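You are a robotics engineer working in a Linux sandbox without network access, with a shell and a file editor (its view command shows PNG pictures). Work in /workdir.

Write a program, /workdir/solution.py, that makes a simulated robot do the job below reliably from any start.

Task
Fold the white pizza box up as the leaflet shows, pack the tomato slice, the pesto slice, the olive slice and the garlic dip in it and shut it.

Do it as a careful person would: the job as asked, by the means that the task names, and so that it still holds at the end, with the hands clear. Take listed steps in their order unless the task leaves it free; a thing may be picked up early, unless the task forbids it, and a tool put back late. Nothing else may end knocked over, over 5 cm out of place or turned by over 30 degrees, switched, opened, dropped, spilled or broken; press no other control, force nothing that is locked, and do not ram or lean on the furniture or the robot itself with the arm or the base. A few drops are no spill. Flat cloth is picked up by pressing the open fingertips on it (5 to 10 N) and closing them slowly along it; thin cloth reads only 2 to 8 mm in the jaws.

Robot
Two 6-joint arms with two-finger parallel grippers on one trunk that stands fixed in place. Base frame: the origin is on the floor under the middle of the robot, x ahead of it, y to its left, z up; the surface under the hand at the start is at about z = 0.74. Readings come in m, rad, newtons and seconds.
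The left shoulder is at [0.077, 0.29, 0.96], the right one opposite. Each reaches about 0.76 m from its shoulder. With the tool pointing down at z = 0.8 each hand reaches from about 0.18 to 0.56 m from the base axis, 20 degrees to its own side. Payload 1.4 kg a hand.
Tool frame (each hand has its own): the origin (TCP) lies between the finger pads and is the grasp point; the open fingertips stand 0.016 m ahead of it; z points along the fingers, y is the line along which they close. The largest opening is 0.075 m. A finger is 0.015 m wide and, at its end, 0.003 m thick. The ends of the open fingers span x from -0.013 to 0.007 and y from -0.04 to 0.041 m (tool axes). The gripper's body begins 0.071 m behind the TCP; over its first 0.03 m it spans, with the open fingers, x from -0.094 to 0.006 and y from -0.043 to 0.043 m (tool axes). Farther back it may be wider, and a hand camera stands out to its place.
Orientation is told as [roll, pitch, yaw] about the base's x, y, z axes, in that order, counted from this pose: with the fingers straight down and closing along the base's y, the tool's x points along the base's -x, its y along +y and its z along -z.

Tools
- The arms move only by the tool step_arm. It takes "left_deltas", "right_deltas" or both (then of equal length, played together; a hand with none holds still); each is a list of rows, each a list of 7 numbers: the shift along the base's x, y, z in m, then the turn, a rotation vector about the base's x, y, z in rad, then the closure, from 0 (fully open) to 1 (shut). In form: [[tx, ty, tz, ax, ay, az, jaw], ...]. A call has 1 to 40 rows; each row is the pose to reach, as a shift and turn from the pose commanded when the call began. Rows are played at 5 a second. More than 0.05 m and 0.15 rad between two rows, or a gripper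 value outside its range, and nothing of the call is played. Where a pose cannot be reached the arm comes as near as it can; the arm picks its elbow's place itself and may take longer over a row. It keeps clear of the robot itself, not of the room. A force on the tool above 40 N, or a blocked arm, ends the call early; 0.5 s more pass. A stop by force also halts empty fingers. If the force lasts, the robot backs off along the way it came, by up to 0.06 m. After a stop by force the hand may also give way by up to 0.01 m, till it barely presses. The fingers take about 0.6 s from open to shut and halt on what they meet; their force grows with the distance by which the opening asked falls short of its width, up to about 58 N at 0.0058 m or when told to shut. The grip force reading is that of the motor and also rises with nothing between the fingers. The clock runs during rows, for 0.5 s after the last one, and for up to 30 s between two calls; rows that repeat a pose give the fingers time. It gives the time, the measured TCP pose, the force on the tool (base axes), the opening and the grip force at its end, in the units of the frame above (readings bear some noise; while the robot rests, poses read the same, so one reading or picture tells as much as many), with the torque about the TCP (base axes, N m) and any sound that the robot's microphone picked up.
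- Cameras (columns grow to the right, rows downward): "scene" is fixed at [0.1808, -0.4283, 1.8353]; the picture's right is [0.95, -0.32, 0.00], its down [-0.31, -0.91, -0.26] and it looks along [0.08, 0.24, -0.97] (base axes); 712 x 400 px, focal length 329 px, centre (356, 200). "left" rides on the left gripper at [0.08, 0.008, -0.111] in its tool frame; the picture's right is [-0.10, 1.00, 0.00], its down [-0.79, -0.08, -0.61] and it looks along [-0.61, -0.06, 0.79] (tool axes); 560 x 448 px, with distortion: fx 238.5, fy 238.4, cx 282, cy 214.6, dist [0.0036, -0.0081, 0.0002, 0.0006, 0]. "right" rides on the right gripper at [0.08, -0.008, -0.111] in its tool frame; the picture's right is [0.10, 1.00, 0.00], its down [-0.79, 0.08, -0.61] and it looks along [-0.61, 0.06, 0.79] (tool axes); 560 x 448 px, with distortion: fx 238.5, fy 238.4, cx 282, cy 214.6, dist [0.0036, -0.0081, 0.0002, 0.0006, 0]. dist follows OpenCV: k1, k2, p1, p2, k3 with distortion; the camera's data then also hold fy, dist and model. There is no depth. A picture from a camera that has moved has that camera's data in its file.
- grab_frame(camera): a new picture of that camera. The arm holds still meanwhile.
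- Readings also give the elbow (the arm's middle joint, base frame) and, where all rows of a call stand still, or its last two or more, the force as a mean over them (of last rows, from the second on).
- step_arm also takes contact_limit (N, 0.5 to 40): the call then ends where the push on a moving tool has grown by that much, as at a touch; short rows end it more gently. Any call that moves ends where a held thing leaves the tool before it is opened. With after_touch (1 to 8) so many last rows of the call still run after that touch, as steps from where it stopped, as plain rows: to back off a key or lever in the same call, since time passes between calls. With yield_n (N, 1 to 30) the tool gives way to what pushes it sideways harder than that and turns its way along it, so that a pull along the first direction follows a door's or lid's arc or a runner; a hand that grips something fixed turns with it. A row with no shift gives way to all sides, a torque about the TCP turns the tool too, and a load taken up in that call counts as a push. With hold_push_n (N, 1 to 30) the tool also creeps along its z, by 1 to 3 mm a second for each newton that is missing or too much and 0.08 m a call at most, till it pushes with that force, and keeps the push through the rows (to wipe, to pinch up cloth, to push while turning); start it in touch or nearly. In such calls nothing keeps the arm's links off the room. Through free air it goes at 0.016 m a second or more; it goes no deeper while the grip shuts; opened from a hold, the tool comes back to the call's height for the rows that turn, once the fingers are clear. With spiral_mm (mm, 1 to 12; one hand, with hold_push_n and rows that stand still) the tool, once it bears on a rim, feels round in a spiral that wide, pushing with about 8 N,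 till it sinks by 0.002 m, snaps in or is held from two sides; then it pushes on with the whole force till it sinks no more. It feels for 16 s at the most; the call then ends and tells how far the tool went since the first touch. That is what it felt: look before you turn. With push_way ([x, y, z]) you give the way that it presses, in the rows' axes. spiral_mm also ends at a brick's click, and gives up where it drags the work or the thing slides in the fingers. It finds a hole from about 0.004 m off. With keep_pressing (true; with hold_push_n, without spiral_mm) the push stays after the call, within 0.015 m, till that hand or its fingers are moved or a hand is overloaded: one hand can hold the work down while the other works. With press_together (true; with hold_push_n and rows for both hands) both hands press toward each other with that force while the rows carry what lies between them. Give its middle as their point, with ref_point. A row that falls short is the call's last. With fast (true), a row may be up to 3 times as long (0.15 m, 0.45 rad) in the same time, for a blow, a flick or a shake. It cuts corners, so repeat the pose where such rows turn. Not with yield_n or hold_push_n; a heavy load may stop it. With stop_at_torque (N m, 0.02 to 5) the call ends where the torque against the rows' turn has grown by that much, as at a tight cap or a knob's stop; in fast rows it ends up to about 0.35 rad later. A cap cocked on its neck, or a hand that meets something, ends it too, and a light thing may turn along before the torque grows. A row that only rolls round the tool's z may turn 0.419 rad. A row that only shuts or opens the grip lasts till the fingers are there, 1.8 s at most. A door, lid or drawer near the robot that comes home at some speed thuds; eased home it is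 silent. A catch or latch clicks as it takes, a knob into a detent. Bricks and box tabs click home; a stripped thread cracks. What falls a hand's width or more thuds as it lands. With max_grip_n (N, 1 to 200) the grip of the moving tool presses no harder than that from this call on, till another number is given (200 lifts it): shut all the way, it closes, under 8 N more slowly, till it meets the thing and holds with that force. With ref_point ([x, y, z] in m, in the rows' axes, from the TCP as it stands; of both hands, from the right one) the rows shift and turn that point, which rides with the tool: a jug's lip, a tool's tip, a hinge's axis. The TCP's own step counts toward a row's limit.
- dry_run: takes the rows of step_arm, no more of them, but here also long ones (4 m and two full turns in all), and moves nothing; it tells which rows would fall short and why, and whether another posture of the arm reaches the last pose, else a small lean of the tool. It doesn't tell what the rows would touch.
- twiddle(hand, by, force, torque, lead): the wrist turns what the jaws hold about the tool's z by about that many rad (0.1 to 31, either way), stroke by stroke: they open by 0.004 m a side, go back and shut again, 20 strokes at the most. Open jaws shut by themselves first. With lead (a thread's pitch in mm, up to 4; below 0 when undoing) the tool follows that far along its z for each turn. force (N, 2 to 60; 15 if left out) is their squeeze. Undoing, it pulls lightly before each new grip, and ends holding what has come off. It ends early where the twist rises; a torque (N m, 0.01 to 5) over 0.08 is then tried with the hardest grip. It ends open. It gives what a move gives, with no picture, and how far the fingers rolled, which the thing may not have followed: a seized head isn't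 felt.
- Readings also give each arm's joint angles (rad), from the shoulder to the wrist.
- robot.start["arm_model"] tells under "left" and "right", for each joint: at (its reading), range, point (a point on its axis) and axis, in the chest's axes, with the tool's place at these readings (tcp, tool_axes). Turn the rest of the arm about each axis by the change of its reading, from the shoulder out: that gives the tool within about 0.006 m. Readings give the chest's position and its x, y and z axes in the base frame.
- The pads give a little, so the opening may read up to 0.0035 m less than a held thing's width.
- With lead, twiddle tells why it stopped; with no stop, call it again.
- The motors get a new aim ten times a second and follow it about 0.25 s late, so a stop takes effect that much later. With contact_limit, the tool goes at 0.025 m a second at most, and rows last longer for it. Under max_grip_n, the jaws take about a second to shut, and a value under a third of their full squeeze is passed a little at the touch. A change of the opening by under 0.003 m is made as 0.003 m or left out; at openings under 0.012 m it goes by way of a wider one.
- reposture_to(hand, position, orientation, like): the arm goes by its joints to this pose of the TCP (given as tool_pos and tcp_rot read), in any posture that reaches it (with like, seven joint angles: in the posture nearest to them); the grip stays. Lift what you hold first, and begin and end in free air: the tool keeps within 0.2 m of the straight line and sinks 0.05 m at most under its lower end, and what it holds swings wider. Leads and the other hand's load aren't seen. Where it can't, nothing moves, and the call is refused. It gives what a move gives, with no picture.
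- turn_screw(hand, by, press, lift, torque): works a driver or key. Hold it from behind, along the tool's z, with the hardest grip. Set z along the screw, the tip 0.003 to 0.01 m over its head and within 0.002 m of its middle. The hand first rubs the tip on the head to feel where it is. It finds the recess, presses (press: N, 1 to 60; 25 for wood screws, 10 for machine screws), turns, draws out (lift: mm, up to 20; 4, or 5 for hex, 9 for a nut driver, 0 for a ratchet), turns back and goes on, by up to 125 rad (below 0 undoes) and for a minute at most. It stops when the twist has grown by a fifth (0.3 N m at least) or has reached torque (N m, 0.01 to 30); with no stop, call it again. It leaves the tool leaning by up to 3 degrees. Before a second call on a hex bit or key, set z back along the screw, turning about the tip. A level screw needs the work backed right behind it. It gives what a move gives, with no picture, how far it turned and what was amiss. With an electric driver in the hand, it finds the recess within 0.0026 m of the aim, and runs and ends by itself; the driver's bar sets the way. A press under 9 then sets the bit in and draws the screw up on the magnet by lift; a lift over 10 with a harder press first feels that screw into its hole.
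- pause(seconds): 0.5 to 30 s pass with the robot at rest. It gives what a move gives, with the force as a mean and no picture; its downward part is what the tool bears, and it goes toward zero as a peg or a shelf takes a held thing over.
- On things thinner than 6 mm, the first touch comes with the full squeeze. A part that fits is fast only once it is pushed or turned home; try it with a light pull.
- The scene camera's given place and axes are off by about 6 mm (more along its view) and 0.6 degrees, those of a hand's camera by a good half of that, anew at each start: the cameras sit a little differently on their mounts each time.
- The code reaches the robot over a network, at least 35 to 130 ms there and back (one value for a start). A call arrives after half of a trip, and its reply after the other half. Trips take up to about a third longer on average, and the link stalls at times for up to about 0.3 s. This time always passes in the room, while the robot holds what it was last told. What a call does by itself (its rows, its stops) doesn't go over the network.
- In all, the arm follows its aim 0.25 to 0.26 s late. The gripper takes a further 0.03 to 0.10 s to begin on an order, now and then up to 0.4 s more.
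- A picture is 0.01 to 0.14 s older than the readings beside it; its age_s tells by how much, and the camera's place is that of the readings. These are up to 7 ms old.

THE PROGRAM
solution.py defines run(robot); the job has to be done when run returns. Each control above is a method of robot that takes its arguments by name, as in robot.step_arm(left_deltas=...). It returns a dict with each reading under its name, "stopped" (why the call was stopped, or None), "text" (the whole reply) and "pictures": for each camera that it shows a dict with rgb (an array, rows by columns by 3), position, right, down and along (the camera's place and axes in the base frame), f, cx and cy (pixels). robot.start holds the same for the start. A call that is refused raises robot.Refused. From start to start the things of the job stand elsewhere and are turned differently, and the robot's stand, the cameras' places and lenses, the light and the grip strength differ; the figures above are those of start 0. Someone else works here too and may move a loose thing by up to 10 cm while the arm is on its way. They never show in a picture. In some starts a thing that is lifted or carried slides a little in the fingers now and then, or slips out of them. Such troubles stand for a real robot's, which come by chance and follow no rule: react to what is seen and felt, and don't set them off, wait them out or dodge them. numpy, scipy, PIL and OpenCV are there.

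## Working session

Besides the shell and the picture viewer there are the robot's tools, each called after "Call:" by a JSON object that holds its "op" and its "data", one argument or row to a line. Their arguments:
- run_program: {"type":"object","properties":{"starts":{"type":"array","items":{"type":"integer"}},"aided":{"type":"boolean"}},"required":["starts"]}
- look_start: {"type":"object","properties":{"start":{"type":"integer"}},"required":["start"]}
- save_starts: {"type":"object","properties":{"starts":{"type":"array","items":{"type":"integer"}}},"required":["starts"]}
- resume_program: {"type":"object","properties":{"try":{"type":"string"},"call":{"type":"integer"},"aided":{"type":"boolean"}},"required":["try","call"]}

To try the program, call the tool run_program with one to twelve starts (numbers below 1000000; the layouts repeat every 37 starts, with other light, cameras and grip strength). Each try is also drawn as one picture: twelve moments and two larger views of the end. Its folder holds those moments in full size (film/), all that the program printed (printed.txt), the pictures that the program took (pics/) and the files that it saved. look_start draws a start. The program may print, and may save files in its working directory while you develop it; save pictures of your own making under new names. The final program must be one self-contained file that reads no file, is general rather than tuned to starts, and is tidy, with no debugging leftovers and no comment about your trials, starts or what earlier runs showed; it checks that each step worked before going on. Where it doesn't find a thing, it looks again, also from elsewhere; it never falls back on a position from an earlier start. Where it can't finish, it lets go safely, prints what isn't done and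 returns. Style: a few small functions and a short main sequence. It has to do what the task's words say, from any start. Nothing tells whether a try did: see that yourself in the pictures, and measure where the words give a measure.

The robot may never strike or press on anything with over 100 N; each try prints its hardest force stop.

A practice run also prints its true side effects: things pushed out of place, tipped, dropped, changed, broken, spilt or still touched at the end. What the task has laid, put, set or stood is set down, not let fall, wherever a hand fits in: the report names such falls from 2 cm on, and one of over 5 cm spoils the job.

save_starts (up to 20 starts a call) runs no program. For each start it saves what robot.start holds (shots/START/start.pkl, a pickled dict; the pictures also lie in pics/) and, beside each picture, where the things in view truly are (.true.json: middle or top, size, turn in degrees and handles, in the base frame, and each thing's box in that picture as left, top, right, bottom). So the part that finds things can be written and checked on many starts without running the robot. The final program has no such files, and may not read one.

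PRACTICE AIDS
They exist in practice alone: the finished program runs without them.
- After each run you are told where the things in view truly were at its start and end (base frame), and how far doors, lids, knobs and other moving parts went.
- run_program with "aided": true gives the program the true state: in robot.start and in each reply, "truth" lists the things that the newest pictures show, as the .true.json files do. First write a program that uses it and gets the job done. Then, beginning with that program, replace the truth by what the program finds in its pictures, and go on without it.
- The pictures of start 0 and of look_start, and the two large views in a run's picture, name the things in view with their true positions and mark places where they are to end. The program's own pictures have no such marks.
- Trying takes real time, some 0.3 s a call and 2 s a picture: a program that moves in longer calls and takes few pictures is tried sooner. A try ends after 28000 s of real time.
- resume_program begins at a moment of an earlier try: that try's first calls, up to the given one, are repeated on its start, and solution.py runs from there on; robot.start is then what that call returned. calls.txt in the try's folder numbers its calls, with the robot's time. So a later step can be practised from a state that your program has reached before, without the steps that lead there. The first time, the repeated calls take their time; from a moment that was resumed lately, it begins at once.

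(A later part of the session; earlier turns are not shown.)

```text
truly, at the end (base frame, m): white pizza box middle [0.385, -0.091, 0.741], turned -179.0 degrees; tomato slice middle [0.438, -0.111, 0.751], turned -178.0 degrees; white pizza box inside top [0.385, -0.093, 0.743], turned -179.0 degrees; pesto slice middle [0.328, -0.113, 0.752], turned -175.0 degrees; olive slice middle [0.384, -0.07, 0.752], turned -177.0 degrees; garlic dip middle [0.385, -0.16, 0.754], turned -75.0 degrees; white pizza box right back ear middle [0.325, -0.186, 0.768], turned to 89.5 degrees (shut 90.0, open 0.0); white pizza box back wall middle [0.388, -0.189, 0.768], turned to 87.6 degrees (shut 90.0, open 0.0); white pizza box left back ear middle [0.45, -0.183, 0.768], turned to 89.5 degrees (shut 90.0, open 0.0); white pizza box right lid wing middle [0.298, -0.097, 0.775], turned to 88.9 degrees (shut 90.0, open 0.0); white pizza box lid middle [0.385, -0.098, 0.796], turned to 91.6 degrees (shut 90.0, open 0.0); white pizza box right side middle [0.294, -0.093, 0.768], turned to 89.5 degrees (shut 90.0, open 0.0); white pizza box wall top middle [0.383, 0.002, 0.795], turned to 85.3 degrees (shut 90.0, open 0.0); white pizza box right front ear middle [0.321, 0.001, 0.768], turned to 89.6 degrees (shut 90.0, open 0.0); white pizza box front wall middle [0.383, 0.006, 0.768], turned to 89.5 degrees (shut 90.0, open 0.0); white pizza box inner wall middle [0.383, -0.001, 0.769], turned to 93.9 degrees (shut 90.0, open 0.0)
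truly, parts that move: white pizza box front wall turns from 90 (shut) to 0 (open) degrees: -0 at the start, -0.1 to 90.6 on the way, 89.5 at the end; white pizza box wall top turns from 90 (shut) to 0 (open) degrees: -0 at the start, -0.1 to 88.3 on the way, 85.3 at the end; white pizza box right front ear turns from 90 (shut) to 0 (open) degrees: -0 at the start, -12.4 to 146.3 on the way, 89.6 at the end; white pizza box inner wall turns from 90 (shut) to 0 (open) degrees: -0 at the start, -0.1 to 125.4 on the way, 93.9 at the end; white pizza box right side turns from 90 (shut) to 0 (open) degrees: 0 at the start, 0 to 142 on the way, 89.5 at the end; white pizza box left front ear turns from 90 (shut) to 0 (open) degrees: -0 at the start, -2.7 to 148.2 on the way, 89.6 at the end; white pizza box left side turns from 90 (shut) to 0 (open) degrees: 0 at the start, 0 to 128.5 on the way, 89.5 at the end; white pizza box back wall turns from 90 (shut) to 0 (open) degrees: -0 at the start, -0.5 to 87.6 on the way, 87.6 at the end
========================================================================================================================================================================================================================================================================================================================================================================================================================================================================================================================================================================================================================================================================================================================================================================================================================================================================================================================================================================================================================================================================================================================================================================================================================================================================================================================================================================================================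===========================================================================================================================================================================================================================================================================================================================================================================================================================================================================================================================================================================================================================================================================================================================================================================================================================================================================================================================================================================================================================================================================================================================================================================================

start 46: the program ran to its end; ended at 1543 s after 585 calls; force stops 0; side effects: none; picture: runs/079_start46/film.png
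truly, at the start (base frame, m): white pizza box middle [0.445, -0.194, 0.741], turned 156.0 degrees; tomato slice middle [0.347, 0.036, 0.749], turned 90.0 degrees; white pizza box inside top [0.444, -0.196, 0.743], turned 156.0 degrees; pesto slice middle [0.417, 0.245, 0.749], turned 101.0 degrees; olive slice middle [0.659, 0.149, 0.749], turned -147.0 degrees; garlic dip middle [0.519, 0.081, 0.751], turned -103.0 degrees; white pizza box right side middle [0.337, -0.147, 0.741], turned to 0.0 degrees (shut 90.0, open 0.0); white pizza box right front ear middle [0.386, -0.035, 0.741], turned to -0.0 degrees (shut 90.0, open 0.0); white pizza box right back ear middle [0.288, -0.259, 0.741], turned to 0.0 degrees (shut 90.0, open 0.0); white pizza box front wall middle [0.495, -0.081, 0.741], turned to -0.0 degrees (shut 90.0, open 0.0); white pizza box back wall middle [0.395, -0.307, 0.741], turned to -0.0 degrees (shut 90.0, open 0.0); white pizza box wall top middle [0.507, -0.054, 0.741], turned to -0.0 degrees (shut 90.0, open 0.0); white pizza box inner wall middle [0.518, -0.027, 0.741], turned to 0.0 degrees (shut 90.0, open 0.0); white pizza box right lid wing middle [0.248, -0.375, 0.741], turned to 0.0 degrees (shut 90.0, open 0.0); white pizza box left side middle [0.553, -0.242, 0.741], turned to 0.0 degrees (shut 90.0, open 0.0); white pizza box left front ear middle [0.602, -0.13, 0.741], turned to -0.0 degrees (shut 90.0, open 0.0)
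truly, at the end (base frame, m): white pizza box middle [0.375, -0.096, 0.741], turned -177.0 degrees; tomato slice middle [0.43, -0.122, 0.752], turned 4.0 degrees; white pizza box inside top [0.375, -0.098, 0.743], turned -177.0 degrees; pesto slice middle [0.321, -0.126, 0.752], turned 3.0 degrees; olive slice middle [0.375, -0.075, 0.752], turned -178.0 degrees; garlic dip middle [0.377, -0.166, 0.754], turned -149.0 degrees; white pizza box right back ear middle [0.317, -0.193, 0.768], turned to 89.5 degrees (shut 90.0, open 0.0); white pizza box back wall middle [0.38, -0.194, 0.768], turned to 87.5 degrees (shut 90.0, open 0.0); white pizza box left back ear middle [0.442, -0.187, 0.768], turned to 89.5 degrees (shut 90.0, open 0.0); white pizza box right lid wing middle [0.289, -0.104, 0.775], turned to 91.7 degrees (shut 90.0, open 0.0); white pizza box lid middle [0.376, -0.104, 0.796], turned to 91.4 degrees (shut 90.0, open 0.0); white pizza box right side middle [0.284, -0.1, 0.768], turned to 89.5 degrees (shut 90.0, open 0.0); white pizza box wall top middle [0.371, -0.003, 0.795], turned to 89.2 degrees (shut 90.0, open 0.0); white pizza box right front ear middle [0.309, -0.006, 0.768], turned to 89.6 degrees (shut 90.0, open 0.0); white pizza box front wall middle [0.371, 0.0, 0.768], turned to 89.5 degrees (shut 90.0, open 0.0); white pizza box inner wall middle [0.371, -0.007, 0.768], turned to 90.1 degrees (shut 90.0, open 0.0)
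truly, parts that move: white pizza box right side turns from 90 (shut) to 0 (open) degrees: 0 at the start, 0 to 144.8 on the way, 89.5 at the end; white pizza box right front ear turns from 90 (shut) to 0 (open) degrees: -0 at the start, -19 to 144.9 on the way, 89.6 at the end; white pizza box right back ear turns from 90 (shut) to 0 (open) degrees: 0 at the start, -19.3 to 147.6 on the way, 89.5 at the end; white pizza box front wall turns from 90 (shut) to 0 (open) degrees: -0 at the start, -0.1 to 90.5 on the way, 89.5 at the end; white pizza box back wall turns from 90 (shut) to 0 (open) degrees: -0 at the start, -0.4 to 87.5 on the way, 87.5 at the end; white pizza box wall top turns from 90 (shut) to 0 (open) degrees: -0 at the start, -0 to 89.9 on the way, 89.2 at the end; white pizza box inner wall turns from 90 (shut) to 0 (open) degrees: 0 at the start, 0 to 112.7 on the way, 90.1 at the end; white pizza box right lid wing turns from 90 (shut) to 0 (open) degrees: 0 at the start, 0 to 153.6 on the way, 91.7 at the end
=========================================================================================================================================================================================================================================================================================================================================================================================================================================================================================================================================================================================================================================================================================================================================================================================================================================================================================================================================================================================================================================================================================================================================================================================================================================================================================================================================================================================================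==========================================================================================================================================================================================================================================================================================================================================================================================================================================================================================================================================================================================================================================================================================================================================================================================================================================================================================================================================================================================================================================================================================================================================================================================

start 15: the program ran to its end; ended at 1496 s after 577 calls; force stops 0; side effects: none; picture: runs/079_start15/film.png
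truly, at the start (base frame, m): white pizza box middle [0.393, -0.274, 0.741], turned -162.0 degrees; tomato slice middle [0.282, 0.219, 0.749], turned -92.0 degrees; white pizza box inside top [0.394, -0.276, 0.743], turned -162.0 degrees; pesto slice middle [0.266, 0.038, 0.749], turned -163.0 degrees; olive slice middle [0.47, 0.021, 0.749], turned -68.0 degrees; garlic dip middle [0.397, 0.125, 0.751], turned 91.0 degrees; white pizza box right side middle [0.28, -0.31, 0.741], turned to 0.0 degrees (shut 90.0, open 0.0); white pizza box right front ear middle [0.244, -0.193, 0.741], turned to 0.0 degrees (shut 90.0, open 0.0); white pizza box front wall middle [0.356, -0.157, 0.741], turned to 0.0 degrees (shut 90.0, open 0.0); white pizza box wall top middle [0.347, -0.128, 0.742], turned to -0.0 degrees (shut 90.0, open 0.0); white pizza box inner wall middle [0.338, -0.1, 0.742], turned to 0.0 degrees (shut 90.0, open 0.0); white pizza box left side middle [0.506, -0.239, 0.741], turned to 0.0 degrees (shut 90.0, open 0.0); white pizza box right back ear middle [0.318, -0.427, 0.741], turned to 0.0 degrees (shut 90.0, open 0.0); white pizza box left front ear middle [0.469, -0.122, 0.742], turned to -0.0 degrees (shut 90.0, open 0.0); white pizza box back wall middle [0.43, -0.392, 0.741], turned to 0.0 degrees (shut 90.0, open 0.0); white pizza box left back ear middle [0.543, -0.355, 0.741], turned to 0.0 degrees (shut 90.0, open 0.0)
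truly, at the end (base frame, m): white pizza box middle [0.405, -0.095, 0.741], turned -179.0 degrees; tomato slice middle [0.463, -0.117, 0.752], turned -179.0 degrees; white pizza box inside top [0.405, -0.096, 0.743], turned -179.0 degrees; pesto slice middle [0.353, -0.121, 0.752], turned -180.0 degrees; olive slice middle [0.406, -0.072, 0.752], turned -179.0 degrees; garlic dip middle [0.409, -0.163, 0.754], turned 45.0 degrees; white pizza box right back ear middle [0.344, -0.189, 0.768], turned to 90.3 degrees (shut 90.0, open 0.0); white pizza box back wall middle [0.406, -0.191, 0.768], turned to 90.4 degrees (shut 90.0, open 0.0); white pizza box left back ear middle [0.469, -0.186, 0.768], turned to 90.7 degrees (shut 90.0, open 0.0); white pizza box right lid wing middle [0.317, -0.098, 0.77], turned to 89.3 degrees (shut 90.0, open 0.0); white pizza box right side middle [0.313, -0.096, 0.768], turned to 89.5 degrees (shut 90.0, open 0.0); white pizza box lid middle [0.405, -0.099, 0.791], turned to 91.7 degrees (shut 90.0, open 0.0); white pizza box wall top middle [0.403, -0.001, 0.795], turned to 88.5 degrees (shut 90.0, open 0.0); white pizza box right front ear middle [0.34, -0.002, 0.768], turned to 89.6 degrees (shut 90.0, open 0.0); white pizza box front wall middle [0.403, 0.002, 0.768], turned to 89.5 degrees (shut 90.0, open 0.0); white pizza box inner wall middle [0.403, -0.005, 0.769], turned to 90.7 degrees (shut 90.0, open 0.0)
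truly, parts that move: white pizza box right side turns from 90 (shut) to 0 (open) degrees: 0 at the start, 0 to 145.7 on the way, 89.5 at the end; white pizza box right front ear turns from 90 (shut) to 0 (open) degrees: 0 at the start, -21.6 to 146.2 on the way, 89.6 at the end; white pizza box front wall turns from 90 (shut) to 0 (open) degrees: 0 at the start, -0.2 to 90.5 on the way, 89.5 at the end; white pizza box wall top turns from 90 (shut) to 0 (open) degrees: -0 at the start, -0.1 to 89.3 on the way, 88.5 at the end; white pizza box inner wall turns from 90 (shut) to 0 (open) degrees: 0 at the start, 0 to 109.7 on the way, 90.7 at the end; white pizza box left side turns from 90 (shut) to 0 (open) degrees: 0 at the start, 0 to 142.2 on the way, 89.5 at the end; white pizza box right back ear turns from 90 (shut) to 0 (open) degrees: 0 at the start, -21.9 to 144.1 on the way, 90.3 at the end; white pizza box left front ear turns from 90 (shut) to 0 (open) degrees: -0 at the start, -12.8 to 150.8 on the way, 89.6 at the end
=====================================================================================================================================================================================================================================================================================================================================================================================================================================================================================================================================================================================================================================================================================================================================================================================================================================================================================================================================================================================================================================================================================================================================================================================================================================================================================================================================================================================================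==============================================================================================================================================================================================================================================================================================================================================================================================================================================================================================================================================================================================================================================================================================================================================================================================================================================================================================================================================================================================================================================================================================================================================================================================

start 0: the program ran to its end; ended at 1721 s after 664 calls; force stops 1, the hardest at 40 N; side effects: none; picture: runs/079_start0/film.png
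truly, at the start (base frame, m): white pizza box middle [0.356, -0.254, 0.741], turned 155.0 degrees; tomato slice middle [0.229, 0.033, 0.749], turned -2.0 degrees; white pizza box inside top [0.355, -0.255, 0.743], turned 155.0 degrees; pesto slice middle [0.22, 0.25, 0.749], turned 89.0 degrees; olive slice middle [0.483, 0.071, 0.749], turned -144.0 degrees; garlic dip middle [0.345, 0.232, 0.751], turned -24.0 degrees; white pizza box right front ear middle [0.3, -0.093, 0.741], turned to -0.0 degrees (shut 90.0, open 0.0); white pizza box right side middle [0.249, -0.205, 0.741], turned to 0.0 degrees (shut 90.0, open 0.0); white pizza box front wall middle [0.407, -0.142, 0.741], turned to -0.0 degrees (shut 90.0, open 0.0); white pizza box wall top middle [0.42, -0.115, 0.741], turned to -0.0 degrees (shut 90.0, open 0.0); white pizza box inner wall middle [0.432, -0.088, 0.741], turned to -0.0 degrees (shut 90.0, open 0.0); white pizza box right back ear middle [0.197, -0.316, 0.741], turned to 0.0 degrees (shut 90.0, open 0.0); white pizza box back wall middle [0.304, -0.366, 0.741], turned to -0.0 degrees (shut 90.0, open 0.0); white pizza box left front ear middle [0.514, -0.192, 0.741], turned to -0.0 degrees (shut 90.0, open 0.0); white pizza box left side middle [0.463, -0.303, 0.741], turned to 0.0 degrees (shut 90.0, open 0.0); white pizza box left back ear middle [0.412, -0.415, 0.741], turned to 0.0 degrees (shut 90.0, open 0.0)
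truly, at the end (base frame, m): white pizza box middle [0.39, -0.096, 0.741], turned -179.0 degrees; tomato slice middle [0.443, -0.123, 0.752], turned 1.0 degrees; white pizza box inside top [0.39, -0.097, 0.743], turned -179.0 degrees; pesto slice middle [0.337, -0.123, 0.752], turned 2.0 degrees; olive slice middle [0.389, -0.076, 0.752], turned -178.0 degrees; garlic dip middle [0.392, -0.165, 0.754], turned -52.0 degrees; white pizza box right back ear middle [0.329, -0.19, 0.768], turned to 89.5 degrees (shut 90.0, open 0.0); white pizza box back wall middle [0.392, -0.193, 0.768], turned to 87.5 degrees (shut 90.0, open 0.0); white pizza box left back ear middle [0.454, -0.188, 0.768], turned to 89.5 degrees (shut 90.0, open 0.0); white pizza box right lid wing middle [0.303, -0.101, 0.776], turned to 91.2 degrees (shut 90.0, open 0.0); white pizza box lid middle [0.39, -0.103, 0.796], turned to 91.3 degrees (shut 90.0, open 0.0); white pizza box right side middle [0.298, -0.097, 0.768], turned to 89.6 degrees (shut 90.0, open 0.0); white pizza box wall top middle [0.388, -0.002, 0.795], turned to 78.3 degrees (shut 90.0, open 0.0); white pizza box right front ear middle [0.326, -0.003, 0.768], turned to 89.6 degrees (shut 90.0, open 0.0); white pizza box front wall middle [0.388, 0.001, 0.768], turned to 89.6 degrees (shut 90.0, open 0.0); white pizza box inner wall middle [0.388, -0.006, 0.77], turned to 100.8 degrees (shut 90.0, open 0.0)
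truly, parts that move: white pizza box right front ear turns from 90 (shut) to 0 (open) degrees: -0 at the start, -23.9 to 145.3 on the way, 89.6 at the end; white pizza box right side turns from 90 (shut) to 0 (open) degrees: 0 at the start, 0 to 146.6 on the way, 89.6 at the end; white pizza box front wall turns from 90 (shut) to 0 (open) degrees: -0 at the start, -0.1 to 90.5 on the way, 89.6 at the end; white pizza box wall top turns from 90 (shut) to 0 (open) degrees: -0 at the start, -0.2 to 80.9 on the way, 78.3 at the end; white pizza box inner wall turns from 90 (shut) to 0 (open) degrees: -0 at the start, -0.2 to 122.7 on the way, 100.8 at the end; white pizza box right back ear turns from 90 (shut) to 0 (open) degrees: 0 at the start, -24.2 to 144.2 on the way, 89.5 at the end; white pizza box back wall turns from 90 (shut) to 0 (open) degrees: -0 at the start, -0.2 to 87.5 on the way, 87.5 at the end; white pizza box left front ear turns from 90 (shut) to 0 (open) degrees: -0 at the start, -12.8 to 150.9 on the way, 89.6 at the end
===========================================================================================================================================================================================================================================================================================================================================================================================================================================================================================================================================================================================================================================================================================================================================================================================================================================================================================================================================================================================================================================================================================================================================================================================================================================================================================================================================================================================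========================================================================================================================================================================================================================================================================================================================================================================================================================================================================================================================================================================================================================================================================================================================================================================================================================================================================================================================================================================================================================================================================================================================================================================================================

start 50: the program ran to its end; ended at 1488 s after 556 calls; force stops 0; side effects: none; picture: runs/079_start50/film.png
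truly, at the start (base frame, m): white pizza box middle [0.474, -0.077, 0.741], turned 159.0 degrees; tomato slice middle [0.337, 0.147, 0.749], turned -81.0 degrees; white pizza box inside top [0.473, -0.079, 0.743], turned 159.0 degrees; pesto slice middle [0.378, 0.3, 0.749], turned -5.0 degrees; olive slice middle [0.679, 0.194, 0.749], turned 92.0 degrees; garlic dip middle [0.564, 0.331, 0.751], turned 96.0 degrees; white pizza box right side middle [0.364, -0.034, 0.741], turned to 0.0 degrees (shut 90.0, open 0.0); white pizza box right back ear middle [0.319, -0.148, 0.741], turned to 0.0 degrees (shut 90.0, open 0.0); white pizza box right front ear middle [0.408, 0.08, 0.741], turned to -0.0 degrees (shut 90.0, open 0.0); white pizza box back wall middle [0.429, -0.192, 0.741], turned to -0.0 degrees (shut 90.0, open 0.0); white pizza box right lid wing middle [0.284, -0.266, 0.741], turned to 0.0 degrees (shut 90.0, open 0.0); white pizza box front wall middle [0.519, 0.038, 0.741], turned to -0.0 degrees (shut 90.0, open 0.0); white pizza box lid middle [0.386, -0.302, 0.741], turned to 0.0 degrees (shut 90.0, open 0.0); white pizza box wall top middle [0.529, 0.066, 0.741], turned to -0.0 degrees (shut 90.0, open 0.0); white pizza box inner wall middle [0.54, 0.093, 0.741], turned to -0.0 degrees (shut 90.0, open 0.0); white pizza box left side middle [0.584, -0.12, 0.741], turned to 0.0 degrees (shut 90.0, open 0.0)
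truly, at the end (base frame, m): white pizza box middle [0.401, -0.09, 0.741], turned -177.0 degrees; tomato slice middle [0.459, -0.114, 0.752], turned -178.0 degrees; white pizza box inside top [0.401, -0.092, 0.743], turned -177.0 degrees; pesto slice middle [0.35, -0.12, 0.752], turned 2.0 degrees; olive slice middle [0.403, -0.07, 0.752], turned 3.0 degrees; garlic dip middle [0.406, -0.159, 0.754], turned 67.0 degrees; white pizza box right back ear middle [0.343, -0.186, 0.768], turned to 89.6 degrees (shut 90.0, open 0.0); white pizza box back wall middle [0.406, -0.187, 0.768], turned to 89.7 degrees (shut 90.0, open 0.0); white pizza box left back ear middle [0.468, -0.18, 0.768], turned to 89.6 degrees (shut 90.0, open 0.0); white pizza box right lid wing middle [0.314, -0.096, 0.771], turned to 88.3 degrees (shut 90.0, open 0.0); white pizza box right side middle [0.31, -0.094, 0.768], turned to 89.6 degrees (shut 90.0, open 0.0); white pizza box lid middle [0.402, -0.095, 0.792], turned to 91.8 degrees (shut 90.0, open 0.0); white pizza box wall top middle [0.397, 0.003, 0.795], turned to 78.5 degrees (shut 90.0, open 0.0); white pizza box right front ear middle [0.335, 0.0, 0.768], turned to 89.6 degrees (shut 90.0, open 0.0); white pizza box front wall middle [0.397, 0.007, 0.768], turned to 89.6 degrees (shut 90.0, open 0.0); white pizza box inner wall middle [0.397, 0.0, 0.77], turned to 100.6 degrees (shut 90.0, open 0.0)
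truly, parts that move: white pizza box right side turns from 90 (shut) to 0 (open) degrees: 0 at the start, 0 to 139.8 on the way, 89.6 at the end; white pizza box right back ear turns from 90 (shut) to 0 (open) degrees: 0 at the start, -7.8 to 147.4 on the way, 89.6 at the end; white pizza box right front ear turns from 90 (shut) to 0 (open) degrees: -0 at the start, -7.6 to 145.3 on the way, 89.6 at the end; white pizza box back wall turns from 90 (shut) to 0 (open) degrees: -0 at the start, -0.3 to 89.7 on the way, 89.7 at the end; white pizza box right lid wing turns from 90 (shut) to 0 (open) degrees: 0 at the start, 0 to 150.4 on the way, 88.3 at the end; white pizza box front wall turns from 90 (shut) to 0 (open) degrees: -0 at the start, -0.2 to 90.6 on the way, 89.6 at the end; white pizza box lid turns from 90 (shut) to 0 (open) degrees: 0 at the start, -1.6 to 91.8 on the way, 91.8 at the end; white pizza box wall top turns from 90 (shut) to 0 (open) degrees: -0 at the start, -0.1 to 80 on the way, 78.5 at the end
==============================================================================================================================================================================================================================================================================================================================================================================================================================================================================================================================================================================================================================================================================================================================================================================================================================================================================================================================================================================================================================================================================================================================================================================================================================================================================================================================================================================================================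=====================================================================================================================================================================================================================================================================================================================================================================================================================================================================================================================================================================================================================================================================================================================================================================================================================================================================================================================================================================================================================================================================================================================================================================================

start 42: the program ran to its end; ended at 1450 s after 544 calls; force stops 0; side effects: none; picture: runs/079_start42/film.png
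truly, at the start (base frame, m): white pizza box middle [0.479, -0.048, 0.741], turned 172.0 degrees; tomato slice middle [0.455, 0.277, 0.749], turned 131.0 degrees; white pizza box inside top [0.479, -0.049, 0.743], turned 172.0 degrees; pesto slice middle [0.382, 0.406, 0.749], turned 118.0 degrees; olive slice middle [0.624, 0.31, 0.749], turned 163.0 degrees; garlic dip middle [0.567, 0.19, 0.751], turned -88.0 degrees; white pizza box right side middle [0.362, -0.03, 0.741], turned to 0.0 degrees (shut 90.0, open 0.0); white pizza box right back ear middle [0.344, -0.152, 0.741], turned to 0.0 degrees (shut 90.0, open 0.0); white pizza box right front ear middle [0.38, 0.091, 0.741], turned to -0.0 degrees (shut 90.0, open 0.0); white pizza box inner wall middle [0.505, 0.133, 0.741], turned to -0.0 degrees (shut 90.0, open 0.0); white pizza box wall top middle [0.501, 0.104, 0.741], turned to -0.0 degrees (shut 90.0, open 0.0); white pizza box front wall middle [0.497, 0.074, 0.741], turned to -0.0 degrees (shut 90.0, open 0.0); white pizza box back wall middle [0.461, -0.17, 0.741], turned to -0.0 degrees (shut 90.0, open 0.0); white pizza box right lid wing middle [0.337, -0.274, 0.741], turned to 0.0 degrees (shut 90.0, open 0.0); white pizza box lid middle [0.444, -0.286, 0.741], turned to 0.0 degrees (shut 90.0, open 0.0); white pizza box left side middle [0.596, -0.065, 0.741], turned to 0.0 degrees (shut 90.0, open 0.0)
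truly, at the end (base frame, m): white pizza box middle [0.385, -0.091, 0.741], turned -178.0 degrees; tomato slice middle [0.441, -0.118, 0.752], turned 2.0 degrees; white pizza box inside top [0.385, -0.092, 0.743], turned -178.0 degrees; pesto slice middle [0.334, -0.125, 0.752], turned 3.0 degrees; olive slice middle [0.386, -0.071, 0.752], turned 2.0 degrees; garlic dip middle [0.39, -0.16, 0.754], turned -133.0 degrees; white pizza box right back ear middle [0.325, -0.185, 0.768], turned to 90.8 degrees (shut 90.0, open 0.0); white pizza box back wall middle [0.388, -0.187, 0.768], turned to 90.2 degrees (shut 90.0, open 0.0); white pizza box left back ear middle [0.45, -0.181, 0.768], turned to 90.8 degrees (shut 90.0, open 0.0); white pizza box right lid wing middle [0.298, -0.096, 0.77], turned to 89.7 degrees (shut 90.0, open 0.0); white pizza box right side middle [0.293, -0.094, 0.768], turned to 89.5 degrees (shut 90.0, open 0.0); white pizza box lid middle [0.385, -0.096, 0.791], turned to 91.9 degrees (shut 90.0, open 0.0); white pizza box wall top middle [0.382, 0.003, 0.795], turned to 87.3 degrees (shut 90.0, open 0.0); white pizza box right front ear middle [0.319, 0.001, 0.768], turned to 89.6 degrees (shut 90.0, open 0.0); white pizza box front wall middle [0.382, 0.006, 0.768], turned to 89.5 degrees (shut 90.0, open 0.0); white pizza box inner wall middle [0.382, -0.001, 0.769], turned to 91.9 degrees (shut 90.0, open 0.0)
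truly, parts that move: white pizza box right side turns from 90 (shut) to 0 (open) degrees: 0 at the start, 0 to 140.1 on the way, 89.5 at the end; white pizza box right back ear turns from 90 (shut) to 0 (open) degrees: 0 at the start, -8.5 to 149.1 on the way, 90.8 at the end; white pizza box right front ear turns from 90 (shut) to 0 (open) degrees: -0 at the start, -8.3 to 142.2 on the way, 89.6 at the end; white pizza box inner wall turns from 90 (shut) to 0 (open) degrees: -0 at the start, -0.1 to 123.2 on the way, 91.9 at the end; white pizza box wall top turns from 90 (shut) to 0 (open) degrees: -0 at the start, -0.1 to 89.1 on the way, 87.3 at the end; white pizza box front wall turns from 90 (shut) to 0 (open) degrees: -0 at the start, -0.1 to 90.6 on the way, 89.5 at the end; white pizza box back wall turns from 90 (shut) to 0 (open) degrees: -0 at the start, -0.1 to 90.2 on the way, 90.2 at the end; white pizza box right lid wing turns from 90 (shut) to 0 (open) degrees: 0 at the start, 0 to 151.2 on the way, 89.7 at the end
===================================================================================================================================================================================================================================================================================================================================================================================================================================================================================================================================================================================================================================================================================================================================================================================================================================================================================================================================================================================================================================================================================================================================================================================================================================================================================================================================================================================================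================================================================================================================================================================================================================================================================================================================================================================================================================================================================================================================================================================================================================================================================================================================================================================================================================================================================================================================================================================================================================================================================================================================================================================================================

start 43: the program ran to its end; ended at 1661 s after 650 calls; force stops 3, the hardest at 54 N; side effects: none; picture: runs/079_start43/film.png
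truly, at the start (base frame, m): white pizza box middle [0.388, -0.128, 0.741], turned -154.0 degrees; tomato slice middle [0.269, 0.141, 0.749], turned -174.0 degrees; white pizza box inside top [0.388, -0.129, 0.743], turned -154.0 degrees; pesto slice middle [0.26, 0.364, 0.749], turned -144.0 degrees; olive slice middle [0.568, 0.151, 0.749], turned -164.0 degrees; garlic dip middle [0.41, 0.23, 0.751], turned 164.0 degrees; white pizza box wall top middle [0.322, 0.01, 0.741], turned to -0.0 degrees (shut 90.0, open 0.0); white pizza box inner wall middle [0.309, 0.037, 0.741], turned to -0.0 degrees (shut 90.0, open 0.0); white pizza box front wall middle [0.334, -0.017, 0.741], turned to -0.0 degrees (shut 90.0, open 0.0); white pizza box right front ear middle [0.228, -0.068, 0.741], turned to -0.0 degrees (shut 90.0, open 0.0); white pizza box right side middle [0.281, -0.179, 0.741], turned to 0.0 degrees (shut 90.0, open 0.0); white pizza box left front ear middle [0.441, 0.034, 0.741], turned to -0.0 degrees (shut 90.0, open 0.0); white pizza box left side middle [0.494, -0.077, 0.741], turned to 0.0 degrees (shut 90.0, open 0.0); white pizza box back wall middle [0.441, -0.239, 0.741], turned to -0.0 degrees (shut 90.0, open 0.0); white pizza box right back ear middle [0.334, -0.289, 0.741], turned to 0.0 degrees (shut 90.0, open 0.0); white pizza box left back ear middle [0.547, -0.187, 0.741], turned to 0.0 degrees (shut 90.0, open 0.0)
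truly, at the end (base frame, m): white pizza box middle [0.383, -0.079, 0.741], turned -177.0 degrees; tomato slice middle [0.429, -0.104, 0.752], turned -178.0 degrees; white pizza box inside top [0.383, -0.08, 0.743], turned -177.0 degrees; pesto slice middle [0.328, -0.114, 0.752], turned -177.0 degrees; olive slice middle [0.377, -0.056, 0.752], turned -178.0 degrees; garlic dip middle [0.381, -0.153, 0.754], turned 119.0 degrees; white pizza box wall top middle [0.378, 0.015, 0.794], turned to 90.7 degrees (shut 90.0, open 0.0); white pizza box front wall middle [0.377, 0.018, 0.768], turned to 89.5 degrees (shut 90.0, open 0.0); white pizza box right front ear middle [0.315, 0.011, 0.768], turned to 89.6 degrees (shut 90.0, open 0.0); white pizza box inner wall middle [0.378, 0.011, 0.768], turned to 88.6 degrees (shut 90.0, open 0.0); white pizza box right side middle [0.291, -0.084, 0.768], turned to 89.3 degrees (shut 90.0, open 0.0); white pizza box right back ear middle [0.325, -0.177, 0.768], turned to 87.3 degrees (shut 90.0, open 0.0); white pizza box left side middle [0.474, -0.074, 0.768], turned to 89.3 degrees (shut 90.0, open 0.0); white pizza box left back ear middle [0.45, -0.169, 0.768], turned to 88.3 degrees (shut 90.0, open 0.0); white pizza box back wall middle [0.389, -0.201, 0.747], turned to 11.8 degrees (shut 90.0, open 0.0); white pizza box right lid wing middle [0.303, -0.272, 0.841], turned to 81.7 degrees (shut 90.0, open 0.0)
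truly, parts that move: white pizza box wall top turns from 90 (shut) to 0 (open) degrees: -0 at the start, -0 to 92.8 on the way, 90.7 at the end; white pizza box inner wall turns from 90 (shut) to 0 (open) degrees: -0 at the start, -0.1 to 108.4 on the way, 88.6 at the end; white pizza box front wall turns from 90 (shut) to 0 (open) degrees: -0 at the start, -0.2 to 89.9 on the way, 89.5 at the end; white pizza box right front ear turns from 90 (shut) to 0 (open) degrees: -0 at the start, -27.8 to 144.7 on the way, 89.6 at the end; white pizza box right side turns from 90 (shut) to 0 (open) degrees: 0 at the start, 0 to 148.1 on the way, 89.3 at the end; white pizza box left front ear turns from 90 (shut) to 0 (open) degrees: -0 at the start, -13.8 to 148.4 on the way, 89.6 at the end; white pizza box left side turns from 90 (shut) to 0 (open) degrees: 0 at the start, 0 to 142.7 on the way, 89.3 at the end; white pizza box back wall turns from 90 (shut) to 0 (open) degrees: -0 at the start, -0.3 to 36.7 on the way, 11.8 at the end
=======================================================================================================================================================================================================================================================================================================================================================================================================================================================================================================================================================================================================================================================================================================================================================================================================================================================================================================================================================================================================================================================================================================================================================================================================================================================================================================================================================================================================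============================================================================================================================================================================================================================================================================================================================================================================================================================================================================================================================================================================================================================================================================================================================================================================================================================================================================================================================================================================================================================================================================================================================================================================================

start 47: the program ran to its end; ended at 1726 s after 700 calls; force stops 3, the hardest at 40 N; side effects: order slice2 broken; picture: runs/079_start47/film.png
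truly, at the start (base frame, m): white pizza box middle [0.449, -0.251, 0.741], turned 169.0 degrees; tomato slice middle [0.435, 0.062, 0.749], turned 157.0 degrees; white pizza box inside top [0.448, -0.252, 0.743], turned 169.0 degrees; pesto slice middle [0.339, 0.167, 0.749], turned 177.0 degrees; olive slice middle [0.532, 0.21, 0.749], turned 94.0 degrees; garlic dip middle [0.247, -0.073, 0.751], turned -59.0 degrees; white pizza box right front ear middle [0.357, -0.108, 0.741], turned to -0.0 degrees (shut 90.0, open 0.0); white pizza box right side middle [0.333, -0.228, 0.741], turned to 0.0 degrees (shut 90.0, open 0.0); white pizza box front wall middle [0.473, -0.13, 0.741], turned to -0.0 degrees (shut 90.0, open 0.0); white pizza box wall top middle [0.478, -0.1, 0.741], turned to -0.0 degrees (shut 90.0, open 0.0); white pizza box inner wall middle [0.484, -0.072, 0.741], turned to -0.0 degrees (shut 90.0, open 0.0); white pizza box right back ear middle [0.309, -0.348, 0.741], turned to 0.0 degrees (shut 90.0, open 0.0); white pizza box back wall middle [0.425, -0.372, 0.741], turned to -0.0 degrees (shut 90.0, open 0.0); white pizza box left front ear middle [0.588, -0.153, 0.741], turned to -0.0 degrees (shut 90.0, open 0.0); white pizza box left side middle [0.565, -0.273, 0.741], turned to 0.0 degrees (shut 90.0, open 0.0); white pizza box right lid wing middle [0.296, -0.47, 0.741], turned to 0.0 degrees (shut 90.0, open 0.0)
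truly, at the end (base frame, m): white pizza box middle [0.395, -0.092, 0.741], turned 179.0 degrees; tomato slice middle [0.452, -0.119, 0.752], turned 178.0 degrees; white pizza box inside top [0.395, -0.093, 0.743], turned 179.0 degrees; pesto slice middle [0.341, -0.119, 0.752], turned -180.0 degrees; olive slice middle [0.397, -0.07, 0.752], turned -1.0 degrees; garlic dip middle [0.396, -0.161, 0.754], turned -17.0 degrees; white pizza box right back ear middle [0.331, -0.183, 0.768], turned to 91.3 degrees (shut 90.0, open 0.0); white pizza box back wall middle [0.393, -0.188, 0.768], turned to 90.5 degrees (shut 90.0, open 0.0); white pizza box left back ear middle [0.455, -0.185, 0.768], turned to 91.3 degrees (shut 90.0, open 0.0); white pizza box right lid wing middle [0.308, -0.092, 0.77], turned to 90.9 degrees (shut 90.0, open 0.0); white pizza box lid middle [0.395, -0.096, 0.791], turned to 91.6 degrees (shut 90.0, open 0.0); white pizza box right side middle [0.303, -0.09, 0.768], turned to 89.5 degrees (shut 90.0, open 0.0); white pizza box wall top middle [0.396, 0.002, 0.795], turned to 87.1 degrees (shut 90.0, open 0.0); white pizza box right front ear middle [0.334, 0.003, 0.768], turned to 89.6 degrees (shut 90.0, open 0.0); white pizza box front wall middle [0.396, 0.005, 0.768], turned to 89.5 degrees (shut 90.0, open 0.0); white pizza box inner wall middle [0.396, -0.002, 0.769], turned to 92.1 degrees (shut 90.0, open 0.0)
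truly, parts that move: white pizza box right front ear turns from 90 (shut) to 0 (open) degrees: -0 at the start, -11.5 to 145.6 on the way, 89.6 at the end; white pizza box right side turns from 90 (shut) to 0 (open) degrees: 0 at the start, 0 to 141.6 on the way, 89.5 at the end; white pizza box front wall turns from 90 (shut) to 0 (open) degrees: -0 at the start, -0.1 to 90.5 on the way, 89.5 at the end; white pizza box wall top turns from 90 (shut) to 0 (open) degrees: -0 at the start, -0 to 88.9 on the way, 87.1 at the end; white pizza box inner wall turns from 90 (shut) to 0 (open) degrees: -0 at the start, -0 to 121.2 on the way, 92.1 at the end; white pizza box right back ear turns from 90 (shut) to 0 (open) degrees: 0 at the start, -11.7 to 154.7 on the way, 91.3 at the end; white pizza box back wall turns from 90 (shut) to 0 (open) degrees: -0 at the start, -0.3 to 90.5 on the way, 90.5 at the end; white pizza box left front ear turns from 90 (shut) to 0 (open) degrees: -0 at the start, -23.1 to 148.4 on the way, 89.6 at the end
================================================================================================================================================================================================================================================================================================================================================================================================================================================================================================================================================================================================================================================================================================================================================================================================================================================================================================================================================================================================================================================================================================================================================================================================================================================================================================================================================================================================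===================================================================================================================================================================================================================================================================================================================================================================================================================================================================================================================================================================================================================================================================================================================================================================================================================================================================================================================================================================================================================================================================================================================================================================================================

start 54: the program ran to its end; ended at 1549 s after 599 calls; force stops 0; side effects: none; picture: runs/079_start54/film.png
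truly, at the start (base frame, m): white pizza box middle [0.411, -0.225, 0.741], turned -155.0 degrees; tomato slice middle [0.248, 0.057, 0.749], turned -168.0 degrees; white pizza box inside top [0.411, -0.226, 0.743], turned -155.0 degrees; pesto slice middle [0.299, 0.264, 0.749], turned 119.0 degrees; olive slice middle [0.444, 0.127, 0.749], turned -87.0 degrees; garlic dip middle [0.362, 0.039, 0.751], turned -154.0 degrees; white pizza box right side middle [0.304, -0.275, 0.741], turned to 0.0 degrees (shut 90.0, open 0.0); white pizza box front wall middle [0.359, -0.113, 0.741], turned to -0.0 degrees (shut 90.0, open 0.0); white pizza box right front ear middle [0.252, -0.164, 0.741], turned to -0.0 degrees (shut 90.0, open 0.0); white pizza box wall top middle [0.346, -0.086, 0.741], turned to -0.0 degrees (shut 90.0, open 0.0); white pizza box inner wall middle [0.333, -0.059, 0.741], turned to -0.0 degrees (shut 90.0, open 0.0); white pizza box left side middle [0.518, -0.175, 0.741], turned to 0.0 degrees (shut 90.0, open 0.0); white pizza box left front ear middle [0.466, -0.064, 0.741], turned to -0.0 degrees (shut 90.0, open 0.0); white pizza box back wall middle [0.463, -0.337, 0.741], turned to -0.0 degrees (shut 90.0, open 0.0); white pizza box right back ear middle [0.356, -0.386, 0.741], turned to 0.0 degrees (shut 90.0, open 0.0); white pizza box left back ear middle [0.57, -0.286, 0.741], turned to 0.0 degrees (shut 90.0, open 0.0)
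truly, at the end (base frame, m): white pizza box middle [0.383, -0.092, 0.741], turned -178.0 degrees; tomato slice middle [0.438, -0.115, 0.752], turned -178.0 degrees; white pizza box inside top [0.383, -0.094, 0.743], turned -178.0 degrees; pesto slice middle [0.328, -0.119, 0.752], turned 3.0 degrees; olive slice middle [0.382, -0.07, 0.752], turned -178.0 degrees; garlic dip middle [0.386, -0.161, 0.754], turned 161.0 degrees; white pizza box right back ear middle [0.325, -0.187, 0.768], turned to 92.1 degrees (shut 90.0, open 0.0); white pizza box back wall middle [0.387, -0.188, 0.768], turned to 90.4 degrees (shut 90.0, open 0.0); white pizza box left back ear middle [0.45, -0.181, 0.768], turned to 92.9 degrees (shut 90.0, open 0.0); white pizza box right lid wing middle [0.297, -0.098, 0.77], turned to 90.5 degrees (shut 90.0, open 0.0); white pizza box right side middle [0.292, -0.096, 0.768], turned to 89.6 degrees (shut 90.0, open 0.0); white pizza box lid middle [0.384, -0.097, 0.791], turned to 91.7 degrees (shut 90.0, open 0.0); white pizza box wall top middle [0.38, 0.001, 0.795], turned to 79.8 degrees (shut 90.0, open 0.0); white pizza box right front ear middle [0.317, -0.001, 0.768], turned to 89.6 degrees (shut 90.0, open 0.0); white pizza box front wall middle [0.379, 0.005, 0.768], turned to 89.6 degrees (shut 90.0, open 0.0); white pizza box inner wall middle [0.38, -0.002, 0.77], turned to 99.3 degrees (shut 90.0, open 0.0)
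truly, parts that move: white pizza box right side turns from 90 (shut) to 0 (open) degrees: 0 at the start, 0 to 148.1 on the way, 89.6 at the end; white pizza box front wall turns from 90 (shut) to 0 (open) degrees: -0 at the start, -0.1 to 90.6 on the way, 89.6 at the end; white pizza box right front ear turns from 90 (shut) to 0 (open) degrees: -0 at the start, -27.8 to 147.6 on the way, 89.6 at the end; white pizza box wall top turns from 90 (shut) to 0 (open) degrees: -0 at the start, -0 to 81.8 on the way, 79.8 at the end; white pizza box inner wall turns from 90 (shut) to 0 (open) degrees: -0 at the start, -0.1 to 122.4 on the way, 99.3 at the end; white pizza box left side turns from 90 (shut) to 0 (open) degrees: 0 at the start, 0 to 140.1 on the way, 89.6 at the end; white pizza box left front ear turns from 90 (shut) to 0 (open) degrees: -0 at the start, -8.3 to 146.7 on the way, 89.6 at the end; white pizza box back wall turns from 90 (shut) to 0 (open) degrees: -0 at the start, -0.3 to 90.4 on the way, 90.4 at the end
========================================================================================================================================================================================================================================================================================================================================================================================================================================================================================================================================================================================================================================================================================================================================================================================================================================================================================================================================================================================================================================================================================================================================================================================================================================================================================================================================================================================================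===========================================================================================================================================================================================================================================================================================================================================================================================================================================================================================================================================================================================================================================================================================================================================================================================================================================================================================================================================================================================================================================================================================================================================================================================
```

```bash
cd /workdir; ls; ls runs | tail -20; wc -l src/*.py
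```

```text
__pycache__
base.py
cal1.py
cal2.py
cal3.py
cal4.py
dev.py
e1.py
e2.py
e3.py
e4.py
e5.py
e6.py
e7.py
e8.py
e9.py
ed.py
final.py
flat.py
geo0.py
kin.py
lay.py
lg.sh
mk.sh
mont.py
mount.py
ov.py
p.sh
pics
prim.py
rect.py
runs
shots
smoke.py
solution.py
src
src_old1
src_old2
st1.py
start0
t1.py
t10.py
t11.py
t12.py
t13.py
t14.py
t15.py
t16.py
t17.py
t18.py
t19.py
t2.py
t20.py
t21.py
t22.py
t23.py
t24.py
t25.py
t26.py
t27.py
t28.py
t29.py
t3.py
t4.py
t5.py
t6.py
t7.py
t8.py
t9.py
v
x0.py
x1.py
x2.py
x3.py
x4.py
076_start14
076_start18
077_start19
077_start2
077_start8
078_start14
078_start18
078_start19
079_start0
079_start14
079_start15
079_start18
079_start19
079_start42
079_start43
079_start46
079_start47
079_start50
079_start54
079_start8
  241 src/a_arm.py
   97 src/b_box.py
  269 src/c_see.py
  123 src/d_find.py
  195 src/e_job.py
  158 src/f_fold.py
  244 src/g_two.py
  237 src/h_food.py
   56 src/m_main.py
   59 src/y_dev.py
 1679 total
```

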